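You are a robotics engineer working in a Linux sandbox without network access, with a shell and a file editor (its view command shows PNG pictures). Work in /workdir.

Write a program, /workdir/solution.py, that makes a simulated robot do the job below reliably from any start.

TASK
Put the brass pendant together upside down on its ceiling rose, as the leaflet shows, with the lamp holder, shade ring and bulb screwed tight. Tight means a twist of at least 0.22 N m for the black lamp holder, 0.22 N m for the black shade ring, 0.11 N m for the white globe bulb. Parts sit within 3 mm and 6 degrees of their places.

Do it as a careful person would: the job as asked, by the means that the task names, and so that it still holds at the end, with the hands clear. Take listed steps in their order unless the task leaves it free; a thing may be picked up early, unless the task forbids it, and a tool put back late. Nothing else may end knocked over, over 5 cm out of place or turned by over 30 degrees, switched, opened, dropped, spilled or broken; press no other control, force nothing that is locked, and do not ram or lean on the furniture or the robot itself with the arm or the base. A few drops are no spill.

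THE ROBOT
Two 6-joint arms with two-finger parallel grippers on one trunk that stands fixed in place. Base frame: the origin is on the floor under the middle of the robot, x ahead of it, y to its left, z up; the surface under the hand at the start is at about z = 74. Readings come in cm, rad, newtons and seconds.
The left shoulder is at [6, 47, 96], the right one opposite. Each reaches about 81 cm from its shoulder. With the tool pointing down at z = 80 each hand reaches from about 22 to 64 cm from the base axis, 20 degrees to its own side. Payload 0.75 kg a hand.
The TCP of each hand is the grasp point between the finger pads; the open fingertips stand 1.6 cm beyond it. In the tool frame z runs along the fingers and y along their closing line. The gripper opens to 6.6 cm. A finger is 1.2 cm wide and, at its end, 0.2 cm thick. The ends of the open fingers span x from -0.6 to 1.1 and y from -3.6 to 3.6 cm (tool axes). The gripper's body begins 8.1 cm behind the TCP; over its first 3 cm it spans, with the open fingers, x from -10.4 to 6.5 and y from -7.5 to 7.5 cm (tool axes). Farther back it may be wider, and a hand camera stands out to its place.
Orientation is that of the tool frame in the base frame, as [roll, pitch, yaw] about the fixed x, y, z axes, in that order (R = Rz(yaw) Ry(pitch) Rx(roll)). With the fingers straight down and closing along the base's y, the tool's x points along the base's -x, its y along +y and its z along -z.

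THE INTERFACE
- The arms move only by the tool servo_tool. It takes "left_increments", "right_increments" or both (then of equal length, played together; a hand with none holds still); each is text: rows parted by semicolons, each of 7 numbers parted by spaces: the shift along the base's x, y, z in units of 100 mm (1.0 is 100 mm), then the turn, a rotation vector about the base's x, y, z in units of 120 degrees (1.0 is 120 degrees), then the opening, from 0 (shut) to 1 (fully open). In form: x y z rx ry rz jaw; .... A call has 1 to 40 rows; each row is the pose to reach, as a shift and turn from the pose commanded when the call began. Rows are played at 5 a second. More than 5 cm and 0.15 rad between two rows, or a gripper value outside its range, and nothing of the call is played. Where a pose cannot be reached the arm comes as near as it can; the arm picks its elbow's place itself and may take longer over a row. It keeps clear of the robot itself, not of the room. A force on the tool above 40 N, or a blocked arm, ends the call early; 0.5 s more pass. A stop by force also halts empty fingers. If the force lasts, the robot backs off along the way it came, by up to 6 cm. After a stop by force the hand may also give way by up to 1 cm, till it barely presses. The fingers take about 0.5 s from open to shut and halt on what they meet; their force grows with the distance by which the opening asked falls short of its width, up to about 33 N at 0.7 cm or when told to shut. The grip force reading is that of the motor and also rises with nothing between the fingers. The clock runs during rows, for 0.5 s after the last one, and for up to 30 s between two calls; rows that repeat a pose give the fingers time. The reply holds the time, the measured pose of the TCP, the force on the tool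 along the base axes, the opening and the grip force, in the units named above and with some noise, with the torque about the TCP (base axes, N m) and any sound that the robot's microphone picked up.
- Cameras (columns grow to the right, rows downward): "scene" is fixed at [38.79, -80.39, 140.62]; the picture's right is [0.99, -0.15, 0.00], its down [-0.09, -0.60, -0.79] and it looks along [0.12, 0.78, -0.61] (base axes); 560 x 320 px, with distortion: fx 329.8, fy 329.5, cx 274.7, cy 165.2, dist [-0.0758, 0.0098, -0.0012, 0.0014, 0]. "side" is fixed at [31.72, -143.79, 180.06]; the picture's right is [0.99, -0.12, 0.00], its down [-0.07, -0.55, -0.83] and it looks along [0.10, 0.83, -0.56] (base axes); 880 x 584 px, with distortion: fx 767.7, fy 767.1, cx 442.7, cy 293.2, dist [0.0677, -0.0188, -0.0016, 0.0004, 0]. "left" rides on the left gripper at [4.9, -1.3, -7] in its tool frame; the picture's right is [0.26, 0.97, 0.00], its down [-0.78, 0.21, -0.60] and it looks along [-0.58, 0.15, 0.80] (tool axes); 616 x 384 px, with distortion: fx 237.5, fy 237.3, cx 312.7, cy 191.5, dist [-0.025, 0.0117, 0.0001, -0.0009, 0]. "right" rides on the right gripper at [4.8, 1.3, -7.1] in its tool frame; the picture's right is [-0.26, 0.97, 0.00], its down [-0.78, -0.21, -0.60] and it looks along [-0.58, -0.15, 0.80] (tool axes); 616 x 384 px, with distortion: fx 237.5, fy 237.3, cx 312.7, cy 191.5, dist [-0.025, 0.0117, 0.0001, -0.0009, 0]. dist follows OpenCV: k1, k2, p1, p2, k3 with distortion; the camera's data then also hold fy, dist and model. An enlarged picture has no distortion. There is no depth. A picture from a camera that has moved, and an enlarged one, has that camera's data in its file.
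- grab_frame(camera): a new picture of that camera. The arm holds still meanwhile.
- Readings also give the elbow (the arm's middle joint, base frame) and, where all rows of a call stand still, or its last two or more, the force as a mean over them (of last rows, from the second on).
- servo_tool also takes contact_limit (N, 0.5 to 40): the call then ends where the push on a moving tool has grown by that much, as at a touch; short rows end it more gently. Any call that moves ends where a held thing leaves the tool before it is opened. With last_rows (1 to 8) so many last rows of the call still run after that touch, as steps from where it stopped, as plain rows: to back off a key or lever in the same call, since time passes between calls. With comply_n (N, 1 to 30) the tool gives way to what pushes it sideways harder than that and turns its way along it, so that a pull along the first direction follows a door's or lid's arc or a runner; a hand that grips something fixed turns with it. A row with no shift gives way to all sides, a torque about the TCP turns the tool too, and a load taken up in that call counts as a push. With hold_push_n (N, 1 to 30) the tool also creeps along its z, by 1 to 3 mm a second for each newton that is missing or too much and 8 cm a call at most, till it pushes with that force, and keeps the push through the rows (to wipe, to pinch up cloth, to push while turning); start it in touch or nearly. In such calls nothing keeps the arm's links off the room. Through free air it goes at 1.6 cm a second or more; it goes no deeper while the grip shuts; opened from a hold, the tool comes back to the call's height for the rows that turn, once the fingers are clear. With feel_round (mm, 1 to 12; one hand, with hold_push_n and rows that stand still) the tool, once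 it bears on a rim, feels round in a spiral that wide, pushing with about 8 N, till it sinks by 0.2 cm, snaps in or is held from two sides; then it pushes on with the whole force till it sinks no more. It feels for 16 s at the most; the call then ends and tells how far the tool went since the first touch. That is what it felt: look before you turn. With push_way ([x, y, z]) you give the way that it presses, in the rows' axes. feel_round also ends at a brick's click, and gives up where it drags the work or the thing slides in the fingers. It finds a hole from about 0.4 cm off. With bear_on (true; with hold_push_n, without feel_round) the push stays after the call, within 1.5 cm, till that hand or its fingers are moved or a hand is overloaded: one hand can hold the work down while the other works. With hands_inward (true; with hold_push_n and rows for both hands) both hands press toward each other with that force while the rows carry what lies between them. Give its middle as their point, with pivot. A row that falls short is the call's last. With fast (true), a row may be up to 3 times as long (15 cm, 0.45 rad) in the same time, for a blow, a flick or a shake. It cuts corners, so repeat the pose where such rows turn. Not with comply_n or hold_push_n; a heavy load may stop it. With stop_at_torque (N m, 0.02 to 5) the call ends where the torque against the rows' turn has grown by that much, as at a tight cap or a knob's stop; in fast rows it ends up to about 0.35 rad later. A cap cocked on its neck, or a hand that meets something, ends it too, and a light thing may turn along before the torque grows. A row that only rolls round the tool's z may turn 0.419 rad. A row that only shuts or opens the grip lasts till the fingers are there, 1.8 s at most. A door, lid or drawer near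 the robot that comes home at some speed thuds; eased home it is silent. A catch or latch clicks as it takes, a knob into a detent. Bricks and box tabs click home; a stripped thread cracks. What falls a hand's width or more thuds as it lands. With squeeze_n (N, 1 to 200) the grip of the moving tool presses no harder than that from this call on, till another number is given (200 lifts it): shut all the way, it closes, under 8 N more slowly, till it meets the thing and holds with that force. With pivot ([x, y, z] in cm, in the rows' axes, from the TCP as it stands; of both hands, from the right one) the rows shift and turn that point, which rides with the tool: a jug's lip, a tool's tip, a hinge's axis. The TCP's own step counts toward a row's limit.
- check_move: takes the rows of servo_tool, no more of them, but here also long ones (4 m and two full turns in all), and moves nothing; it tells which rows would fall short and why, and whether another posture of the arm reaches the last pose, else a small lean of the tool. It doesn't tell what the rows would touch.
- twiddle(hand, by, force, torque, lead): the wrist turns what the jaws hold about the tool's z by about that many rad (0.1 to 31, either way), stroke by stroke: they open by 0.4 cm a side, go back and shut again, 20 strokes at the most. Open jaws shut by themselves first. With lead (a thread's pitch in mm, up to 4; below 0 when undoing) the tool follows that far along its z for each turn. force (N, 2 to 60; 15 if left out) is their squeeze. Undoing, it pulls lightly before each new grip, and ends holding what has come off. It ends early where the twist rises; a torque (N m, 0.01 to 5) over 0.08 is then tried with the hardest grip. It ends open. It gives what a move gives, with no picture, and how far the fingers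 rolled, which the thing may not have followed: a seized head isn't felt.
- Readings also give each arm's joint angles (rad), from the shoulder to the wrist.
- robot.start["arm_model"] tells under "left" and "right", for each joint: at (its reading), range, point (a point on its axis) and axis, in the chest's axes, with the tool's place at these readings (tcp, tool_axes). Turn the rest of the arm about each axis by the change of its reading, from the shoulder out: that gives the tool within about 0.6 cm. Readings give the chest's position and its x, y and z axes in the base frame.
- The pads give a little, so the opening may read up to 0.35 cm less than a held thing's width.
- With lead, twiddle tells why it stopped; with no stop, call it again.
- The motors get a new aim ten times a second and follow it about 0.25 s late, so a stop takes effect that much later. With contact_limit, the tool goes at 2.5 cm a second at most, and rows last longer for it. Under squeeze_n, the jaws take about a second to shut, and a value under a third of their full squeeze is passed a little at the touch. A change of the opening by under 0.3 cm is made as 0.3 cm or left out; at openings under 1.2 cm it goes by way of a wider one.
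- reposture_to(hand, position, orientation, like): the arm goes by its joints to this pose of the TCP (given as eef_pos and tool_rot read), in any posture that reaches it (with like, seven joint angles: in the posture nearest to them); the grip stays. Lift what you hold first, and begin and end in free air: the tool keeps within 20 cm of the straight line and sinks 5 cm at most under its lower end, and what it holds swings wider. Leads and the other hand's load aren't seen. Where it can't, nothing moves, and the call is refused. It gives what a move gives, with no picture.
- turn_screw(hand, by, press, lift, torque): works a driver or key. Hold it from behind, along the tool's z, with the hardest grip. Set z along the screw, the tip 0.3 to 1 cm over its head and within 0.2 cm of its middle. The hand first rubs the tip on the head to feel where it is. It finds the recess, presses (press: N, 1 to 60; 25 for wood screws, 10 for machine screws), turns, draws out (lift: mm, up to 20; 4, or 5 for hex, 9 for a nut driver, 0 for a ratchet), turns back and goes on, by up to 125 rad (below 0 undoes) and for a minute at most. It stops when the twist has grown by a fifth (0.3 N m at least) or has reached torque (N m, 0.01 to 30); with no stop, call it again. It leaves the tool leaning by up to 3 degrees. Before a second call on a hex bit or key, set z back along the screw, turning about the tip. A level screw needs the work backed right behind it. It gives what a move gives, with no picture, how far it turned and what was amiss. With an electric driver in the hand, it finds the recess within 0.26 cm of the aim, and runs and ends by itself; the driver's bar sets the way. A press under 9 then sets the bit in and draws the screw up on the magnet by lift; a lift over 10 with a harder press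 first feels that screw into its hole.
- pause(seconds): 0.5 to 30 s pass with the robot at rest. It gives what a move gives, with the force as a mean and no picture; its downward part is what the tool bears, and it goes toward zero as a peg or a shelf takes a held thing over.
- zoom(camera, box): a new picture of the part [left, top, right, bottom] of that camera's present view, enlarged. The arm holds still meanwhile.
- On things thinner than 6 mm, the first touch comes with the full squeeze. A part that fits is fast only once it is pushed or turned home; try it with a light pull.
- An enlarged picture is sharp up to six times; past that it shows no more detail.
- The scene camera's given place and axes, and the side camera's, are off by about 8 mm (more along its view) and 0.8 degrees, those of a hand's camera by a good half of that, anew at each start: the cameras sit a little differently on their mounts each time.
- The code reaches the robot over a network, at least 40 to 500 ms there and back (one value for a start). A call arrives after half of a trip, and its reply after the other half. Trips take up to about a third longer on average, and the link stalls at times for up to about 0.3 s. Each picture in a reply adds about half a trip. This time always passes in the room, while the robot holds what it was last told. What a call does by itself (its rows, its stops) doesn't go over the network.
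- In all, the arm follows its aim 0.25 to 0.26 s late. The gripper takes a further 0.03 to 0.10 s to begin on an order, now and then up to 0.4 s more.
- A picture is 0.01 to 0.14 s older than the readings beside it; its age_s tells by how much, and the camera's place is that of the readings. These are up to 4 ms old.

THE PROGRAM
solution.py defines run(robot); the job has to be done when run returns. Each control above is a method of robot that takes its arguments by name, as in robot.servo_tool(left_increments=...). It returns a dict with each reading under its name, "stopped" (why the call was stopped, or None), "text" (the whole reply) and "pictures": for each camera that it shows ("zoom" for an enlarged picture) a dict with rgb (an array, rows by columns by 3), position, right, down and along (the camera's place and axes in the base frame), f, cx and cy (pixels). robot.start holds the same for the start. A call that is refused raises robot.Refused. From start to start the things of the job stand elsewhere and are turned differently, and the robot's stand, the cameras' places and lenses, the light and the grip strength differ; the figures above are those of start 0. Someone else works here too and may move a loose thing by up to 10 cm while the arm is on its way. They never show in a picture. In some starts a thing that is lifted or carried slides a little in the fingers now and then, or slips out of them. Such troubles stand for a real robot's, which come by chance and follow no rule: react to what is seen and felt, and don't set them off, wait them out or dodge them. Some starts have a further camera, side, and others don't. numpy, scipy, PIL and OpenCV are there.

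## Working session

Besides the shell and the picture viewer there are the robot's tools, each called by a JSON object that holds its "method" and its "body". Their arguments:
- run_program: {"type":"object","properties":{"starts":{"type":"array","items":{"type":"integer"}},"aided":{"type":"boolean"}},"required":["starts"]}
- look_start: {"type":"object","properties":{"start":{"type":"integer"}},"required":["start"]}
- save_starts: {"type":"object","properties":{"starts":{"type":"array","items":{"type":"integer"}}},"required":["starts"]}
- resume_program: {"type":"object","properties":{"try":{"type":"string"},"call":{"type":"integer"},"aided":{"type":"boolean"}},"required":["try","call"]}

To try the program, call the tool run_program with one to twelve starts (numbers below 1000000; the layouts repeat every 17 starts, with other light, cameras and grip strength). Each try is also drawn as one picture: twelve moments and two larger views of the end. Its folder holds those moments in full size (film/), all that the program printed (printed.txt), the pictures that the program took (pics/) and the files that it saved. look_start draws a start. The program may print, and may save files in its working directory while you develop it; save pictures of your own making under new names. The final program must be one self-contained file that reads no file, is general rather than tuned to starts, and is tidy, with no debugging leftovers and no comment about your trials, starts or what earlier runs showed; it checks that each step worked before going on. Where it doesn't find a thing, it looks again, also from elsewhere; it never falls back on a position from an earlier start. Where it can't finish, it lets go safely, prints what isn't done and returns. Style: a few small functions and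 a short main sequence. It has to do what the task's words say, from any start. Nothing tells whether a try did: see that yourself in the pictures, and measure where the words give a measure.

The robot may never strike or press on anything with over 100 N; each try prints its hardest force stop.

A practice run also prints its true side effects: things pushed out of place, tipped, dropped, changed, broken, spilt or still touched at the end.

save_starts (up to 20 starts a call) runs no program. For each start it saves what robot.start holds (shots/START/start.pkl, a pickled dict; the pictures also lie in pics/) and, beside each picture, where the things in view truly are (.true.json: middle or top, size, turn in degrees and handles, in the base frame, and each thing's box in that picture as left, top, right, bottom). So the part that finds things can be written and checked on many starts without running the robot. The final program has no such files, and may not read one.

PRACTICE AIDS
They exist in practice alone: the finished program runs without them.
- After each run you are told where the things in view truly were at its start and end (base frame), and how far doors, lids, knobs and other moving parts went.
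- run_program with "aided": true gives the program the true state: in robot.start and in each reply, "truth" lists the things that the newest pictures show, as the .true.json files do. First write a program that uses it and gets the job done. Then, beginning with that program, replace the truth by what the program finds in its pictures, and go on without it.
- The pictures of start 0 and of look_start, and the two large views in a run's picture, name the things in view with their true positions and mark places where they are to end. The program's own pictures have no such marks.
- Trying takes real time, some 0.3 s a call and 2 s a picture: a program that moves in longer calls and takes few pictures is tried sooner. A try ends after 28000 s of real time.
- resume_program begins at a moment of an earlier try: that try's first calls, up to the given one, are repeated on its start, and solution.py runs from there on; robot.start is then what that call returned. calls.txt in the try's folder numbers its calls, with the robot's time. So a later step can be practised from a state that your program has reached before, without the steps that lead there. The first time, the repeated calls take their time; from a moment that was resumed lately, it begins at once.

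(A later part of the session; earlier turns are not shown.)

```bash
cd /workdir && ls runs | tail -20 && wc -l src/*.py
```

```text
021_start50
022_start2
022_start3
022_start35
022_start38
022_start44
022_start48
023_start2
023_start3
023_start35
023_start44
024_start2
024_start35
024_start44
025_start40
025_start43
025_start46
025_start47
025_start59
025_start61
   96 src/a_head.py
   63 src/b_kin.py
  104 src/c_shot.py
   92 src/d_calib.py
   50 src/dev.py
  193 src/e_edges.py
  207 src/f_hand.py
  187 src/g_plan.py
  114 src/h_find.py
  159 src/i_handle.py
  269 src/j_build.py
   96 src/k_main.py
 1630 total
```

```bash
cd /workdir && cat src/a_head.py src/b_kin.py src/c_shot.py src/d_calib.py
```

```text
"""Builds the brass pendant upside down on its ceiling rose. Lengths are in cm, angles in rad."""
import copy
import heapq
import itertools
from collections import namedtuple

import cv2
import numpy as np
from scipy.spatial.transform import Rotation

X, Y, Z = np.eye(3)
YAWS = np.radians(np.arange(0, 360, 15))
TABLE = 74.0
UPPER_ARM, FOREARM, HAND = 30.6, 30.0, 20.0
FULL_OPEN, EMPTY = 6.6, 0.12
TIP = 1.6  # the fingertips stand this far beyond the TCP


class Trouble(Exception):
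    """A step did not work out."""


# ---------------------------------------------------------------- geometry

def turn(vector):
    return cv2.Rodrigues(np.asarray(vector, float))[0]


def turn_vector(matrix):
    return Rotation.from_matrix(matrix).as_rotvec()


def frame(place=(0, 0, 0), axes=np.eye(3)):
    pose = np.eye(4)
    pose[:3, :3], pose[:3, 3] = axes, place
    return pose


def inverse(pose):
    return frame(-pose[:3, 3] @ pose[:3, :3], pose[:3, :3].T)


def carry(pose, points):
    return np.asarray(points) @ pose[:3, :3].T + pose[:3, 3]


def length(vectors):
    return np.sqrt(np.einsum("...i,...i", vectors, vectors))


def unit(vectors):
    return vectors / np.maximum(length(vectors), 1e-9)[..., None]


def nudged(pose, step):
    """The pose shifted by step[:3] and turned about its own origin by step[3:]."""
    return frame(pose[:3, 3] + step[:3], turn(step[3:]) @ pose[:3, :3])


def gap(start, goal):
    """The step that nudges start to goal."""
    return np.r_[goal[:3, 3] - start[:3, 3], turn_vector(goal[:3, :3] @ start[:3, :3].T)]


def raised(pose, height):
    return frame(height * Z) @ pose


def swing(start, goal):
    """The shortest turn that takes one direction to another."""
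    axis = np.cross(start, goal)
    return turn(unit(axis) * np.arctan2(length(axis), np.dot(start, goal)))


def level(vector):
    return vector * [1, 1, 0]


def heading(vector):
    return np.arctan2(vector[1], vector[0])


def tilt(pose):
    return np.arccos(np.clip(pose[2, 2], -1, 1))


def drum(radius, low, high):
    """Points round the two ends of a cylinder."""
    return np.array([(radius * np.cos(a), radius * np.sin(a), z) for a in YAWS for z in (low, high)])


def tool_axes(yaw, lean=0.0):
    """Fingers down, then leaning so that they point toward yaw, which is the way the camera looks."""
    return turn(yaw * Z) @ turn((np.pi - lean) * Y)


# ---------------------------------------------------------------- where a hand truly is

class Linkage:
    """An arm's geometry, with the flaws that part its readings from its true pose."""

    # joint offsets, joint gains, sag, shoulder shift and tilt, camera shift and turn
    SPREAD = np.repeat([0.05, 0.005, 0.005, 1.0, 0.005, 0.4, 0.008], [6, 6, 3, 3, 3, 3, 3])
    USUAL = np.array([0, 0.7, 1.1, 0, 1.3, 0])

    def __init__(self, shoulder, mount):
        self.shoulder, self.mount = shoulder, mount
        self.flaws = np.zeros(len(self.SPREAD))
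        self.tips = None  # the point between the fingertips, as the camera sees it

    def wrist(self, pose):
        return pose[:3, 3] - HAND * pose[:3, 2] - self.shoulder

    def joints(self, pose):
        """Joint angles for a pose as read; out of reach, those of the stretched arm."""
        wrist = self.wrist(pose)
        swivel = heading(wrist)
        bend = (wrist @ wrist - UPPER_ARM ** 2 - FOREARM ** 2) / (2 * UPPER_ARM * FOREARM)
        elbow = np.arccos(np.clip(bend, -1, 1))
        upper = (np.arctan2(length(wrist[:2]), wrist[2])
                 - np.arctan2(FOREARM * np.sin(elbow), UPPER_ARM + FOREARM * np.cos(elbow)))
        rest = (turn(swivel * Z) @ turn((upper + elbow) * Y)).T @ pose[:3, :3]
        return np.array([swivel, upper, elbow, np.arctan2(rest[1, 2], rest[0, 2]),
                         np.arccos(np.clip(rest[2, 2], -1, 1)), np.arctan2(rest[2, 1], -rest[2, 0])])

    def chain(self, joints):
        place, axes = np.zeros(3), np.eye(3)
        for angle, axis, link in zip(joints, (Z, Y, Y, Z, Y, Z), (0, UPPER_ARM, FOREARM, 0, HAND, 0)):
            axes = axes @ turn(angle * axis)
            place = place + link * axes[:, 2]
        return frame(place, axes)

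    def true(self, read, flaws=None):
        flaws = self.flaws if flaws is None else flaws
        joints = self.joints(read)
        bent = joints + flaws[:6] + flaws[6:12] * (joints - self.USUAL)
        levers = np.sin(np.cumsum(joints[[1, 2, 4]])) * [1.0, 0.7, 0.3]
        bent[[1, 2, 4]] += flaws[12:15] * np.cumsum(levers[::-1])[::-1]
        base = frame(self.shoulder + flaws[15:18], turn(flaws[18:21]))
        return base @ self.chain(bent) @ inverse(frame(self.shoulder) @ self.chain(joints)) @ read

    def read(self, true):
        read = nudged(true, gap(self.true(true), true))
        return nudged(read, gap(self.true(read), true))

    def camera(self, flaws=None):
        """The camera's true pose in the tool frame."""
        return nudged(self.mount, (self.flaws if flaws is None else flaws)[21:])


def camera_frame(data):
    axes = np.array([data["right"], data["down"], data["along"]]).T
    return frame(data["position"], turn(turn_vector(axes)))


def read_pose(readings, side):
    return frame(readings[side + "_eef_pos"], Rotation.from_euler("xyz", readings[side + "_tool_rot"]).as_matrix())


# ---------------------------------------------------------------- pictures

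# Convex pieces of a finger in the tool frame, y counted outward from its pad.
FINGER = [np.array(piece, float) for piece in (
    [(0.85, 0, TIP), (0.85, 0.2, TIP), (-0.15, 0, TIP), (2.3, 0, -4), (2.3, 2.5, -4), (-3.7, 0.6, -5), (-3.7, 2.5, -5)],
    [(2.2, 0.2, -3.5), (2.2, 2.5, -3.5), (2.9, 0.2, -4.9), (2.9, 2.6, -4.9), (2.6, 0.3, -6), (2.6, 2.6, -6),
     (-3.7, 0.6, -5), (-3.7, 2.6, -5), (-3, 0.5, -10), (-3, 5, -10), (2, 0.5, -9), (2, 4, -9)])]

# Least and greatest brightness, redness and yellowness, against the table's wood.
COLOURS = {
    "wood": [(-0.55, -0.08, -0.15), (0.35, 0.08, 0.15)], "pine": [(-0.15, 0.02, 0.07), (9, 0.15, 0.28)],
    "walnut": [(-9, 0.07, -9), (-0.2, 0.4, 0.28)], "brass": [(-9, -0.2, 0.3), (9, 0.45, 9)],
    "black": [(-9, -9, -9), (-0.8, 0.03, 0.1)], "white": [(-1.2, -0.3, -9), (9, -0.07, -0.08)],
    "red": [(-9, 0.4, -9), (9, 9, 0.3)],
}


class Shot:
    """A picture, with the means to relate its pixels to places."""

    def __init__(self, data, linkage=None, opening=FULL_OPEN):
        self.rgb = np.asarray(data["rgb"], np.float32)
        self.soft = np.sqrt(blur(self.rgb, 0.7) + 6)
        self.size = np.array(self.rgb.shape[1::-1])
        self.focal = np.array([data["f"], data.get("fy", data["f"])])
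        self.centre = np.array([data["cx"], data["cy"]])
        self.distortion = np.array(data.get("dist", np.zeros(5)), float)
        self.linkage, self.opening = linkage, opening
        self.pose = camera_frame(data)
        self.clear = np.pad(np.ones(self.size[::-1] - 2, np.uint8), 1)
        if linkage:
            self.read = self.pose @ inverse(linkage.mount)
            self.update()

    def update(self):
        """Takes over what is known of the arm's flaws, and masks the fingers."""
        self.tool = self.linkage.true(self.read)
        self.pose = self.tool @ self.linkage.camera()
        self.clear[1:-1, 1:-1] = 1
        for piece, side in itertools.product(FINGER, (-1, 1)):
            corners = self.project(carry(self.tool, (piece + self.opening / 2 * Y) * [1, side, 1]))
            hull = cv2.convexHull(corners.round().astype(np.int32))
            cv2.fillConvexPoly(self.clear, hull, 0)
            cv2.polylines(self.clear, [hull], True, 0, int(self.focal[0] / 60))

    def project(self, points, pose=None):
        local = carry(inverse(self.pose if pose is None else pose), points)
        depth = np.maximum(local[..., 2], 0.05 * length(local))
        x, y = local[..., 0] / depth, local[..., 1] / depth
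        k1, k2, p1, p2, k3 = self.distortion
        r2 = np.minimum(x * x + y * y, 3.0)
        radial = 1 + r2 * (k1 + r2 * (k2 + r2 * k3))
        bent = [x * radial + 2 * p1 * x * y + p2 * (r2 + 2 * x * x), y * radial + p1 * (r2 + 2 * y * y) + 2 * p2 * x * y]
        return np.stack(bent, -1) * self.focal + self.centre

    def shows(self, points, covers=()):
        seen = sample(self.clear, self.project(points), cv2.INTER_NEAREST) > 0
        for shape, pose in covers:
            seen &= ~shape.hides(carry(inverse(pose), points), carry(inverse(pose), self.pose[:3, 3]))
        return seen


def sample(image, pixels, how=cv2.INTER_LINEAR):
    if not pixels.size:
        return np.zeros(pixels.shape[:-1] + image.shape[2:], image.dtype)
    flat = pixels.astype(np.float32).reshape(len(pixels), -1, 2)
    return cv2.remap(image, flat, None, how).reshape(pixels.shape[:-1] + image.shape[2:])


def plane(cell, height=TABLE):
    """A grid of places over the whole table, indexed by x and y."""
    x, y = np.meshgrid(np.arange(10, 90, cell), np.arange(-75, 75, cell), indexing="ij")
    return np.dstack([x, y, np.full_like(x, height)]).astype(np.float32)


def blur(image, sigma):
    return cv2.GaussianBlur(image.astype(np.float32), (0, 0), sigma)


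def tones(shot):
    """Brightness, redness and yellowness of each pixel, as logarithms."""
    red, green, blue = np.log(blur(shot.rgb, 1.0) + 8).transpose(2, 0, 1)
    return np.dstack([(red + green) / 2, red - green, green - blue])


def wood_tone(shot):
    """The tones of the table top near the camera."""
    places = plane(1.5).reshape(-1, 3)
    places = places[shot.shows(places)]
    nearest = places[np.argsort(length(places - shot.pose[:3, 3]) + 2 * abs(places[:, 0] - 45))[:500]]
    seen = sample(tones(shot), shot.project(nearest))
    woody = seen[(seen[:, 1] > 0.02) & (seen[:, 1] + seen[:, 2] > 0.16) & (seen[:, 2] < 0.5) & (seen[:, 0] > 4.3)]
    return np.median(woody, 0) if len(woody) > 20 else np.float32([5.0, 0.12, 0.19])


def against_wood(shot):
    return tones(shot) - wood_tone(shot)


def has_colour(tone, colour):
    low, high = np.float32(COLOURS[colour])
    return ((low < tone) & (tone < high)).all(-1)


# ---------------------------------------------------------------- learning the arms' flaws from the wood grain

GRAIN_CELL = 0.125


def grain_map(shot, grid):
    """The wood grain as seen from above, and where whole patches of it are usable."""
    pixels = shot.project(grid)
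    rays = grid - shot.pose[:3, 3]
    sharp = length(rays) ** 2 / -rays[..., 2] / shot.focal[0] < 0.3
    tone = against_wood(shot)
    wood = cv2.medianBlur(np.uint8(has_colour(tone, "wood")), 5) & shot.clear
    usable = sample(cv2.erode(wood, np.ones((5, 5))), pixels, cv2.INTER_NEAREST) & sharp
    light = sample(tone[..., 0], pixels) * usable
    grain = (light - blur(light, 5) / (blur(usable, 5) + 1e-6)) * usable
    return np.clip(grain, -0.08, 0.08), cv2.blur(usable.astype(np.float32), (29, 29)) > 0.9


def match_grain(first, second, search, half=14):
    """Pairs of cells that show the same patch of grain in two maps."""
    both = np.zeros_like(first[1])
    edge = half + search
    both[edge:-edge:20, edge:-edge:20] = (first[1] & second[1])[edge:-edge:20, edge:-edge:20]
    cells = np.argwhere(both)
    pairs = []
    for i, j in cells[::len(cells) // 50 + 1]:
        scores = cv2.matchTemplate(second[0][i - edge:i + edge + 1, j - edge:j + edge + 1],
                                   first[0][i - half:i + half + 1, j - half:j + half + 1], cv2.TM_CCOEFF_NORMED)
        a, b = np.unravel_index(scores.argmax(), scores.shape)
        if scores[a, b] > 0.5 and 0 < min(a, b) and max(a, b) < 2 * search:
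            pairs.append([(i, j), (i + a - search + crest(*scores[a - 1:a + 2, b]),
                                   j + b - search + crest(*scores[a, b - 1:b + 2]))])
    if len(pairs) < 8:
        return np.zeros((0, 2, 2))
    pairs = np.array(pairs, float)
    agree = cv2.estimateAffine2D(pairs[:, 0].copy(), pairs[:, 1].copy(), ransacReprojThreshold=1 + search / 10)[1]
    return pairs[(agree.ravel() > 0) & (agree.sum() >= 7)]


def crest(before, peak, after):
    return 0.5 * (after - before) / np.maximum(2 * peak - before - after, 1e-9)


def solve(misses, start, usual, spread, rounds):
    """Robust least squares with a prior; misses are in units of their noise, each round names its outlier limit."""
    values = start.copy()
    for limit in rounds:
        miss = misses(values)
        slopes = np.array([misses(values + step) - miss for step in np.diag(spread * 1e-3)]).T * 1e3
        weighted = slopes.T / (1 + (miss / limit) ** 2)
        values -= spread * np.linalg.solve(weighted @ slopes + np.eye(len(values)),
                                           weighted @ miss + (values - usual) / spread)
    return values


def calibrate(linkages, shots, search):
    """Fits both arms' flaws so that all their pictures agree on where the grain lies."""
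    grid = plane(GRAIN_CELL)
    owner = [linkages.index(shot.linkage) for shot in shots]
    spread = np.tile(Linkage.SPREAD, len(linkages))
    maps = [grain_map(shot, grid) for shot in shots]
    which, rays = [], []
    for pair in itertools.combinations(range(len(shots)), 2):
        for cells in match_grain(maps[pair[0]], maps[pair[1]], search):
            places = grid[0, 0] + np.c_[cells * GRAIN_CELL, [0, 0]]
            which.append(pair)
            rays.append([unit(carry(inverse(shots[k].pose), place)) for k, place in zip(pair, places)])
    if len(which) < 100:
        raise Trouble("the hand cameras do not show enough of the table to find the hands' true places")
    which, rays = np.array(which), np.array(rays)

    def misses(values):
        flaws = values.reshape(len(linkages), -1)[owner]
        poses = np.array([s.linkage.true(s.read, f) @ s.linkage.camera(f) for s, f in zip(shots, flaws)])[which]
        ways = np.einsum("nkij,nkj->nki", poses[..., :3, :3], rays)
        spans = (TABLE - poses[..., 2, 3]) / ways[..., 2]
        hits = poses[..., :2, 3] + ways[..., :2] * spans[..., None]
        drift = [s.linkage.true(s.read, f)[:3, 3] - s.read[:3, 3] for s, f in zip(shots, flaws)]
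        tips = [carry(s.linkage.camera(f), s.linkage.tips) - TIP * Z for s, f in zip(shots, flaws)
                if s.linkage.tips is not None]
        apart = (hits[:, 0] - hits[:, 1]) / length(spans)[:, None]
        return np.r_[apart.ravel() / 0.003, np.ravel(drift) / 2, np.ravel(tips) / 0.07]

    known = np.concatenate([linkage.flaws for linkage in linkages])
    known = solve(misses, known, 0 * known, spread, (search, search / 4, 1))
    note('calib', search, len(which), np.median(abs(misses(known))) * 0.003 * 237, np.bincount(which.ravel()))  #DEV
    for linkage, flaws in zip(linkages, known.reshape(len(linkages), -1)):
        linkage.flaws = flaws
    for shot in shots:
        shot.update()
```

```bash
cd /workdir && cat src/e_edges.py src/f_hand.py
```

```text
# ---------------------------------------------------------------- shapes, and fitting their edges to pictures

class Shape:
    """Turned bodies on one axis, each a closed (radius, height) outline, and one convex body between flat faces.

    Circles and globes (radius, height) and lines are the crisp edges by which pictures show it."""

    CELL, ROUGH = 0.02, 0.1

    def __init__(self, bodies=(), circles=(), lines=(), faces=((0, 0, 0, -99),), globes=()):
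        self.globes = globes
        self.bodies = [np.array(body, float) for body in bodies]
        self.circles = np.array(circles, float).reshape(-1, 2)
        self.lines = np.array(lines, float).reshape(-1, 2, 3)
        self.faces = np.array(faces, float)
        self.radius, self.height = np.vstack(self.bodies + [(0, 0)]).max(0)
        self.solid = cv2.erode(self.section(self.CELL, 3), np.ones((5, 5)))
        self.around = cv2.distanceTransform(1 - self.section(self.ROUGH, 120), cv2.DIST_L2, 5) * self.ROUGH

    def section(self, cell, border):
        image = np.zeros((int(self.height / cell) + border, int(self.radius / cell) + border), np.uint8)
        for body in self.bodies:
            cv2.fillPoly(image, [(body / cell).round().astype(np.int32)], 1)
        return image

    def plus(self, other, height):
        return Shape(self.bodies + [body + (0, height) for body in other.bodies],
                     np.vstack([self.circles, other.circles + (0, height)]), self.lines, self.faces)

    def core(self):
        """Points well inside the first body."""
        middle = self.bodies[0].mean(0)
        return np.vstack([drum(radius, height, height)[::4] for radius, height in (self.bodies[0] + middle) / 2])

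    def distance(self, points):
        cells = np.stack([points[..., 2], length(points[..., :2])], -1) / self.ROUGH
        cells = cells.round().astype(int).clip(0, np.array(self.around.shape) - 1)
        turned = np.hypot(self.around[cells[..., 0], cells[..., 1]], np.minimum(points[..., 2], 0))
        return np.minimum(turned, (points @ self.faces[:, :3].T - self.faces[:, 3]).max(-1))

    def hides(self, points, eye):
        along = points[:, None] + unit(eye - points)[:, None] * np.r_[0.05:3:0.06, 3:20:0.1][:, None]
        cells = np.dstack([length(along[..., :2]), along[..., 2]]) / self.CELL
        return sample(self.solid, cells, cv2.INTER_NEAREST).any(1)

    def edges(self, eye):
        """Points on the edges that show from eye, and the edges' directions there."""
        points, ways, lines = [], [], list(self.lines)
        for radius, height in self.circles:
            angles = np.linspace(0, 2 * np.pi, int(16 + 16 * min(radius, 5)), endpoint=False)
            points.append(np.c_[radius * np.cos(angles), radius * np.sin(angles), 0 * angles + height])
            ways.append(np.c_[-np.sin(angles), np.cos(angles), 0 * angles])
        for radius, height in self.globes:
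            sine = radius / length(eye - height * Z)
            rim = drum(radius * np.sqrt(1 - sine ** 2), radius * sine, radius * sine) @ swing(Z, eye - height * Z).T
            points.append(rim + height * Z)
            ways.append(unit(np.cross(rim, eye - height * Z)))
        for body in self.bodies:
            for (r0, z0), (r1, z1) in zip(body, body[1:]):
                grazing = (r0 + (eye[2] - z0) * (r1 - r0) / (z1 - z0)) / length(eye[:2]) if z1 > z0 + 0.12 else 1
                for side in (-1, 1) if abs(grazing) < 1 else ():
                    angle = np.arctan2(eye[1], eye[0]) + side * np.arccos(grazing)
                    lines.append(np.array([(r0, 0, z0), (r1, 0, z1)]) @ turn(angle * Z).T)
        for start, end in lines:
            count = int(np.clip(6 * length(np.cross(end - start, unit(eye - start))), 1, 24))
            points.append(start + np.outer((np.arange(count) + 0.5) / count, end - start))
            ways.append(np.tile(unit(end - start), (count, 1)))
        points, ways = np.vstack(points), np.vstack(ways)
        seen = ~self.hides(points, eye)
        return points[seen], ways[seen]


def slab(half, height):
    corners = [(half, half, height), (-half, half, height), (-half, -half, height), (half, -half, height)]
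    return list(zip(corners, np.roll(corners, 1, 0))), [(*way, half) for way in (X, -X, Y, -Y)] + [(*Z, height)]


def hoop(inner, outer, height):
    return [(inner, 0), (outer, 0), (outer, height), (inner, height)]


GLOBE = 4.85  # height of the middle of the bulb's globe
SHAPES = {
    "rose": Shape([[(0, 0), (5.5, 0), (5.5, 1.8), (5.5, 3.1), (5.2, 3.55), (2, 3.8), (0.5, 3.8), (0.48, 12), (0.38, 12.1),
                    (0, 12.1)]], [(5.5, 1.8), (5.5, 3.1), (0.38, 12.1)], *slab(9.5, 1.8)),
    "collar": Shape([[(0.565, 0), (2, 0), (2, 0.9), (1.45, 1.6), (0.565, 1.6)]],
                    [(2, 0), (2, 0.9), (1.45, 1.6), (0.565, 1.6), (0.565, 0)]),
    "sleeve": Shape([hoop(0.58, 1.45, 4)], [(1.45, 0.05), (1.45, 3.95), (0.58, 3.9), (0.58, 0.1)]),
    "boss": Shape([[(0.565, 0), (1.45, 0), (2.7, 0.6), (2.7, 1.6), (0.565, 1.6)]],
                  [(2.7, 0.6), (2.7, 1.6), (0.565, 1.6), (1.45, 0), (0.565, 0)]),
    "holder": Shape([[(0, 0), (2.5, 0), (2.5, 1.2), (1.95, 1.2), (1.95, 4.6), (1.52, 4.6), (1.38, 4.45), (1.38, 2), (0, 2)]],
                    [(2.5, 0.05), (2.5, 1.15), (1.95, 4.55), (1.52, 4.6), (1.38, 4.45)]),
    "shade": Shape([[(2.08, 0), (4.5, 0), (6.5, 1), (7.9, 2.6), (8.5, 4.02), (8.42, 4.12), (7.7, 2.7), (6.35, 1.2),
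                     (4.45, 0.14), (2.08, 0.14)]], [(8.42, 4.12), (2.08, 0.14)]),
    "washer": Shape([hoop(2.08, 2.7, 0.8)], [(2.7, 0), (2.7, 0.8), (2.08, 0.72), (2.08, 0.08)]),
    "ring": Shape([hoop(1.99, 2.7, 1.2)], [(2.68, 0.04), (2.68, 1.16), (1.99, 1.12), (1.99, 0.08)]),
    "bulb": Shape([[(0, 0), (1.1, 0), (1.3, 0.4), (1.3, 1.7), (1.55, 1.7), (1.58, 2.5)]
                   + [(2.25 * np.cos(a), GLOBE + 2.25 * np.sin(a)) for a in np.linspace(-0.68, np.pi / 2, 20)]],
                  [(1.1, 0), (1.55, 1.7)], globes=[(2.25, GLOBE)]),
    "block": Shape([hoop(1.4, 3.5, 2)], [(1.4, 2)], *slab(3.5, 2)),
    "leaflet": Shape(faces=[(-0.89, 0, 0.45, 0), (*Y, 21), (*-Y, 21), (*Z, 26.5), (*X, 19.3)]),
}
STEM_END = Shape([[(0, 9), (0.5, 9), (0.5, 11), (0.47, 11), (0.47, 12), (0.38, 12.1), (0, 12.1)]], [(0.38, 12.1), (0.47, 12)])


def fingertips(opening):
    lines = np.array([[(0.82, 0, TIP), (-0.14, 0, TIP)], [(0.82, 0.21, TIP), (1.36, 1.15, -0.9)],
                      [(-0.14, 0, TIP), (-1.05, 0.26, -0.6)]])
    return Shape(lines=[(lines + opening / 2 * Y) * [1, side, 1] + 0.04 * Y for side in (-1, 1)])


class EdgeScan:
    """How sharply a picture changes across a shape's edges, to either side of where a pose puts them."""

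    def __init__(self, shot, shape, pose, reach, covers=()):
        local, ways = shape.edges(carry(inverse(pose), shot.pose[:3, 3]))
        points, ways = carry(pose, local), ways @ pose[:3, :3].T
        seen = shot.shows(points, covers)
        self.share, self.reach = seen.mean(), reach
        points, ways = points[seen], ways[seen]
        self.pixels = shot.project(points)
        along = unit(shot.project(points + 0.01 * ways) - self.pixels)
        self.across = along[:, ::-1] * (1, -1)
        pull = np.array([((shot.project(points + 0.01 * axis) - self.pixels) * self.across).sum(1) * 100
                         for axis in (X, Y, Z)]).T
        self.slopes = np.c_[pull, np.cross(points - pose[:3, 3], pull)]
        line = self.pixels[:, None] + self.across[:, None] * np.arange(-reach - 1, reach + 2)[:, None]
        colours = np.mean([sample(shot.soft, line + k * along[:, None]) for k in (-3, -1.5, 0, 1.5, 3)], 0)
        clear = sample(shot.clear, line, cv2.INTER_NEAREST)
        self.sharpness = length(colours[:, 2:] - colours[:, :-2]) * clear[:, 2:] * clear[:, :-2]

    def nearest(self, window):
        """Per point, how many pixels off the likeliest edge lies, and how far to trust it (0 to 1)."""
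        s = self.sharpness
        peaks = np.where((s[:, 1:-1] >= s[:, :-2]) & (s[:, 1:-1] > s[:, 2:]), s[:, 1:-1], 0)
        best = (peaks * np.exp(-0.5 * (np.arange(1 - self.reach, self.reach) / window) ** 2)).argmax(1)
        rows = np.arange(len(s))
        offset = best + 1 - self.reach + crest(s[rows, best], s[rows, best + 1], s[rows, best + 2]).clip(-1, 1)
        return offset, clarity(peaks[rows, best])


def clarity(sharpness):
    return sharpness ** 2 / (sharpness ** 2 + 0.6 ** 2)


def coarse_steps(scan, slack):
    """Yields the two distinct steps, within the slack, that lay the most edge points on edges."""
    moves, sizes, modes = np.linalg.svd(scan.slopes @ slack, full_matrices=False)
    sizes = sizes[:3] * abs(moves[:, :3]).max(0) + 1e-9
    ranges = [np.linspace(-1, 1, 2 * n + 1)[:, None] * span / size * mode * (n > 0)
              for size, mode, most in zip(sizes, modes, (20, 20, 4))
              for span in [min(2.5 * size, scan.reach)] for n in [min(int(span / 1.5), most)]]
    trials = (ranges[0][:, None, None] + ranges[1][:, None] + ranges[2]).reshape(-1, 6)
    offsets = (trials @ (scan.slopes @ slack).T).round().astype(int) + scan.reach + 1
    worth = cv2.GaussianBlur(clarity(scan.sharpness / 2), (0, 1), max(1.0, scan.reach / 25))
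    worth = np.pad(worth, ((0, 0), (1, 1)))[np.arange(len(worth)), offsets.clip(0, 2 * scan.reach + 2)]
    worth = worth.mean(1) * (1 - 0.01 * length(trials) ** 2)
    for _ in range(2):
        best = worth.argmax()
        yield slack @ trials[best]
        worth[abs(offsets - offsets[best]).max(1) < 6] = 0


def leeway(shift, angle, axes=np.eye(3)):
    """How far a pose may be off along and about some axes."""
    return np.kron(np.eye(2), axes) * np.r_[np.broadcast_to(shift, 3), np.broadcast_to(angle, 3)]


def refine(shots, shape, pose, guess, slack, covers):
    for window in (5, 3, 2, 1.5, 1.5):
        scans = [EdgeScan(shot, shape, pose, 12, covers) for shot in shots]
        offset, trust = np.hstack([scan.nearest(window) for scan in scans])
        slopes = np.vstack([scan.slopes for scan in scans]) @ slack
        spent, step = np.linalg.pinv(slack) @ gap(guess, pose), np.zeros(6)
        for _ in range(4):
            weighted = slopes.T * trust / (1 + ((offset - slopes @ step) / (0.4 * window)) ** 2) / 4
            step = np.linalg.solve(weighted @ slopes + np.eye(6), weighted @ offset - spent)
        pose = nudged(pose, slack @ step)
    agree = trust / (1 + ((offset - slopes @ step) / 1.6) ** 4)
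    return pose, agree.sum() / (len(agree) + 5) * min(1.0, 3 * max(scan.share for scan in scans))


def fit(shots, shape, guess, slack, covers=()):
    """The pose near the guess that best explains the pictures' edges, and the share of edges that bear it out."""
    distance = length(shots[0].pose[:3, 3] - carry(guess, shape.height / 2 * Z))
    reach = int(np.clip(2.5 * np.linalg.norm(slack[:3], 2) * shots[0].focal[0] / distance, 12, 80))
    scan = EdgeScan(shots[0], shape, guess, reach, covers)
    if scan.share < 0.12:
        return guess, 0.0
    starts = [guess] + [nudged(guess, step) for step in coarse_steps(scan, slack)]
    return max((refine(shots, shape, start, guess, slack, covers) for start in starts), key=lambda found: found[1])


# ---------------------------------------------------------------- moving a hand

# Balls (x, y, z, radius) that fill a finger, y counted outward from its pad, and the rest of the gripper.
FINGER_BALLS = np.array([(0, 0.1, 1.5, 0.15), (0.7, 0.1, 1.5, 0.15), (-0.4, 0.45, 0, 0.45), (0.8, 0.45, 0, 0.45),
                         (-1.1, 0.9, -2, 0.8), (1, 0.9, -2, 0.8), (-2.5, 1.5, -4.5, 1.2), (-0.4, 1.5, -4.5, 1.2),
                         (1.7, 1.5, -4.5, 1.2), (-2, 2, -7, 1.7), (1.2, 2, -7, 1.7)])
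BODY_BALLS = np.array([(x, y, -10.3, 1.8) for x in (-1.8, 1.8) for y in range(-6, 7, 2)]
                      + [(x, y, z, 1.7) for x in (-10, -7.5, -5) for y in (-1.2, 1.2) for z in (-9.7, -12.5)]
                      + [(5.3, y, z, 1.7) for y in (-1.3, 1.3) for z in (-8.5, -11)]
                      + [(0, 0, z, 3.6) for z in (-14, -17, -20)])
REACH = 59.3  # of the wrist, from the shoulder
STIFFNESS = 22000  # of the shoulder and the elbow, in N cm per rad
SAG = np.array([0, 0.02, 0.011, 0, 0, 0])  # how far the joints hang past their command
HOVER = 4.0
STILL = np.zeros(6)


class Hand:
    def __init__(self, robot, side, readings):
        self.robot, self.side, self.readings = robot, side, readings
        self.sign = 1 if side == "left" else -1
        first = robot.start["pictures"][side]
        shoulder = np.add(robot.start["arm_model"][side]["point"][1], readings["chest position"])
        self.linkage = Linkage(shoulder, inverse(read_pose(readings, side)) @ camera_frame(first))
        self.first_shot = Shot(first, self.linkage)
        self.wood = wood_tone(self.first_shot)
        self.jaw, self.aim = FULL_OPEN, -Z  # the commanded opening, and direction of the tool
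        self.load, self.hold = None, None  # what it holds, and that thing's pose in the tool frame

    @property
    def read(self):
        return read_pose(self.readings, self.side)

    @property
    def pose(self):
        return self.linkage.true(self.read)

    @property
    def opening(self):
        return self.readings[self.side + "_opening"]

    @property
    def wrist_roll(self):
        return self.linkage.joints(self.read)[5]

    @property
    def twist(self):
        return self.readings[self.side + "_moment"][2]

    def grips(self, name):
        return self.opening > EMPTY and abs(self.opening + 0.15 - PARTS[name].width) < 0.55

    def range(self, places):
        return length(level(places - self.linkage.shoulder))

    def balls(self, pose, opening):
        """Centres and radii of balls that fill the fingers, the gripper and the forearm."""
        fingers = [(FINGER_BALLS + [0, opening / 2, 0, 0]) * [1, side, 1, 1] for side in (-1, 1)]
        balls = np.vstack(fingers + [BODY_BALLS])
        swivel, upper = self.linkage.joints(pose)[:2]
        elbow = self.linkage.shoulder + UPPER_ARM * turn(swivel * Z) @ turn(upper * Y) @ Z
        forearm = np.linspace(carry(pose, -HAND * Z), elbow, 10)
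        return np.vstack([carry(pose, balls[:, :3]), forearm]), np.r_[balls[:, 3], np.full(len(forearm), 4.0)]

    def strain(self, pose):
        """How hard it is for the arm to take a pose and to hover over it; infinite if it cannot."""
        pose = frame(-self.linkage.flaws[15:18]) @ pose
        stretch = length(self.linkage.wrist(pose) + [0 * Z, HOVER * Z]).max()
        if not 18 < stretch < REACH:
            return np.inf
        _, upper, _, twist, pitch, roll = self.linkage.joints(pose) - self.linkage.flaws[:6]
        if upper > 1.4 or abs(twist) > 1.3 or not 0.14 < pitch < 2.1 or abs(roll) > 2.85:
            return np.inf
        return ((max(0, stretch - 53, 28 - stretch) / 5) ** 2 + 0.3 * twist ** 2 + 0.05 * roll ** 2
                + 10 * max(0, 0.3 - pitch))

    def play(self, steps, **options):
        rows = "; ".join(" ".join("%.5f" % value for value in (*step[:3] / 10, *step[3:] / np.radians(120),
                                                              self.jaw / FULL_OPEN)) for step in steps)
        reply = self.robot.servo_tool(**{self.side + "_increments": rows}, **options)
        self.readings.update(reply)
        self.aim = turn(steps[-1][3:]) @ self.aim
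        if self.load and "left the tool" in (reply["stopped"] or ""):
            name, self.load = self.load, None
            raise Trouble("the %s slipped out of the fingers" % name)
        return reply["stopped"]

    def nudge(self, shift, turning=(0, 0, 0)):
        self.play([np.r_[shift, turning]] * 2)

    def slacken(self):
        """Commands the pose in which the arm stays where it is without straining any way."""
        command = frame(self.linkage.shoulder) @ self.linkage.chain(self.linkage.joints(self.read) - SAG)
        self.aim = command[:3, 2]
        self.readings.update(self.robot.reposture_to(
            hand=self.side, position=command[:3, 3].tolist(), like=self.readings[self.side + "_joint angles"],
            orientation=Rotation.from_matrix(command[:3, :3]).as_euler("xyz").tolist()))

    def roll(self, angle, pace, **options):
        """Turns the wrist's last joint alone; a positive angle screws in."""
        rows = int(abs(angle) / pace) + 1
        return self.play([np.r_[0, 0, 0, self.aim * angle * (row + 1) / rows] for row in range(rows)], **options)

    def lean_on(self, force):
        """Winds up the shoulder and the elbow so that the tool, held fast, presses straight down."""
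        joints = self.linkage.joints(self.read)
        levers = np.r_[0, np.cumsum(np.sin(np.cumsum(joints[1:3]))[::-1] * (FOREARM, UPPER_ARM))[::-1], 0, 0, 0]
        step = gap(self.linkage.chain(joints), self.linkage.chain(joints + levers * force / STIFFNESS))
        self.play(np.outer([0.3, 0.6, 1], step))

    def follow(self, path):
        """Plays poses as read, one a row."""
        for first in range(0, len(path), 20):
            start = path[first - 1] if first else self.read
            stopped = self.play([gap(start, pose) for pose in path[first:first + 20]])
            if stopped:
                raise Trouble("the %s hand was %s" % (self.side, stopped))

    def line(self, start, goal, pace=2.0):
        """The poses as read that lead straight from one pose to another."""
        start = self.linkage.read(start)
        step = gap(start, self.linkage.read(goal))
        rows = int(max(length(step[:3]) / pace, length(step[3:]) / 0.12) + 0.98)
        return [nudged(start, step * (row + 1) / rows) for row in range(rows)]

    def arc(self, start, goal):
        """The poses as read through which the joints turn evenly from one pose to another."""
        start, goal = (self.linkage.joints(self.linkage.read(pose)) for pose in (start, goal))
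        rows = 2
        while True:
            path = [frame(self.linkage.shoulder) @ self.linkage.chain(j) for j in np.linspace(start, goal, rows + 1)]
            steps = np.array([gap(*pair) for pair in zip(path, path[1:])])
            excess = max(length(steps[:, :3]).max() / 3.0, length(steps[:, 3:]).max() / 0.13)
            if excess <= 1:
                return path[1:]
            rows = int(rows * excess) + 1

    def go(self, goal, pace=2.0):
        self.follow(self.line(self.pose, goal, pace))

    def lower(self, goal, step=0.4):
        """Comes down to a pose in small, corrected steps, in which the joints' friction always acts the same way.

        It ends early where something bears the hand."""
        if self.pose[2, 3] > goal[2, 3] + 3.3:
            self.go(raised(goal, 2.5), 0.8)
        heights = [self.pose[2, 3] - goal[2, 3]]
        while heights[-1] > 0.12 and len(heights) < 25:
            self.play([gap(self.read, self.linkage.read(raised(goal, max(heights[-1] - step, -0.03))))])
            heights.append(self.pose[2, 3] - goal[2, 3])
            if len(heights) > 3 and heights[-4] - step / 2 < heights[-1] < 0.95:
                break
        note('   lower', gap(self.pose, goal)[:3], np.degrees(gap(self.pose, goal)[3:]), np.array(heights), v=2)  #DEV

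    def rise(self, height=HOVER):
        goal = raised(self.pose, height)
        for _ in range(2):
            if self.pose[2, 3] < goal[2, 3] - 1:
                self.go(goal, 1.0)

    def wiggle(self, goal, rows=10, radius=0.4):
        """Goes to a near pose in narrowing circles, which keeps the joints from sticking."""
        step = gap(self.read, self.linkage.read(goal))
        shares = np.arange(1, rows + 1) / rows
        self.play([step * min(1, 1.6 * share) + radius * min(1, 1.4 * (1 - share)) * np.r_[turn(1.3 * row * Z)[0], 0, 0, 0]
                   for row, share in enumerate(shares)])

    def set_jaw(self, opening, **options):
        self.jaw = float(np.clip(opening, 0, FULL_OPEN))
        self.play([STILL] * 3, **options)

    def sees(self, points):
        """Which of some points in the tool frame the camera sees past the fingers and the load."""
        view = copy.copy(self.first_shot)
        view.opening, view.clear = self.opening, view.clear.copy()
        view.update()
        hidden = SHAPES[self.load].hides(carry(inverse(self.hold), points), (inverse(self.hold) @ self.linkage.camera())[:3, 3])
        return view.shows(carry(view.tool, points)) & ~hidden

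    def shoot(self):
        return Shot(self.robot.grab_frame(camera=self.side)["pictures"][self.side], self.linkage, self.opening)

    def close_up(self, points):
        pixels = self.first_shot.project(points, self.pose @ self.linkage.camera())
        size = self.first_shot.size
        low = np.clip(pixels.min(0), 0, size - 40)
        high = np.clip(pixels.max(0), low + 40, size)
        reply = self.robot.zoom(camera=self.side, box=[int(value) for value in (*low, *high)])
        return Shot(reply["pictures"]["zoom"], self.linkage, self.opening)

    def colour_share(self, shot, points, colour, covers):
        """The share of some points that have a colour in a picture; none, if most are out of its sight."""
        seen = shot.shows(points, covers)
        if seen.mean() < 0.25:
            return 0.0
        return has_colour(sample(tones(shot) - self.wood, shot.project(points[seen])), colour).mean()

    def sight_fingers(self):
        """Ties the camera's place on the gripper to the fingertips in its picture."""
        shot = self.close_up(carry(self.pose, drum(4.6, 0, TIP) * [0.5, 1, 1]))
        shot.clear[1:-1, 1:-1] = 1
        pose, agreement = fit([shot], fingertips(self.opening), shot.tool, leeway(0.3, 1e-5))
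        note('fingers', self.side, agreement, carry(inverse(pose), shot.tool[:3, 3]))  #DEV
        if agreement > 0.55:
            self.linkage.tips = carry(inverse(shot.pose) @ pose, TIP * Z)
```

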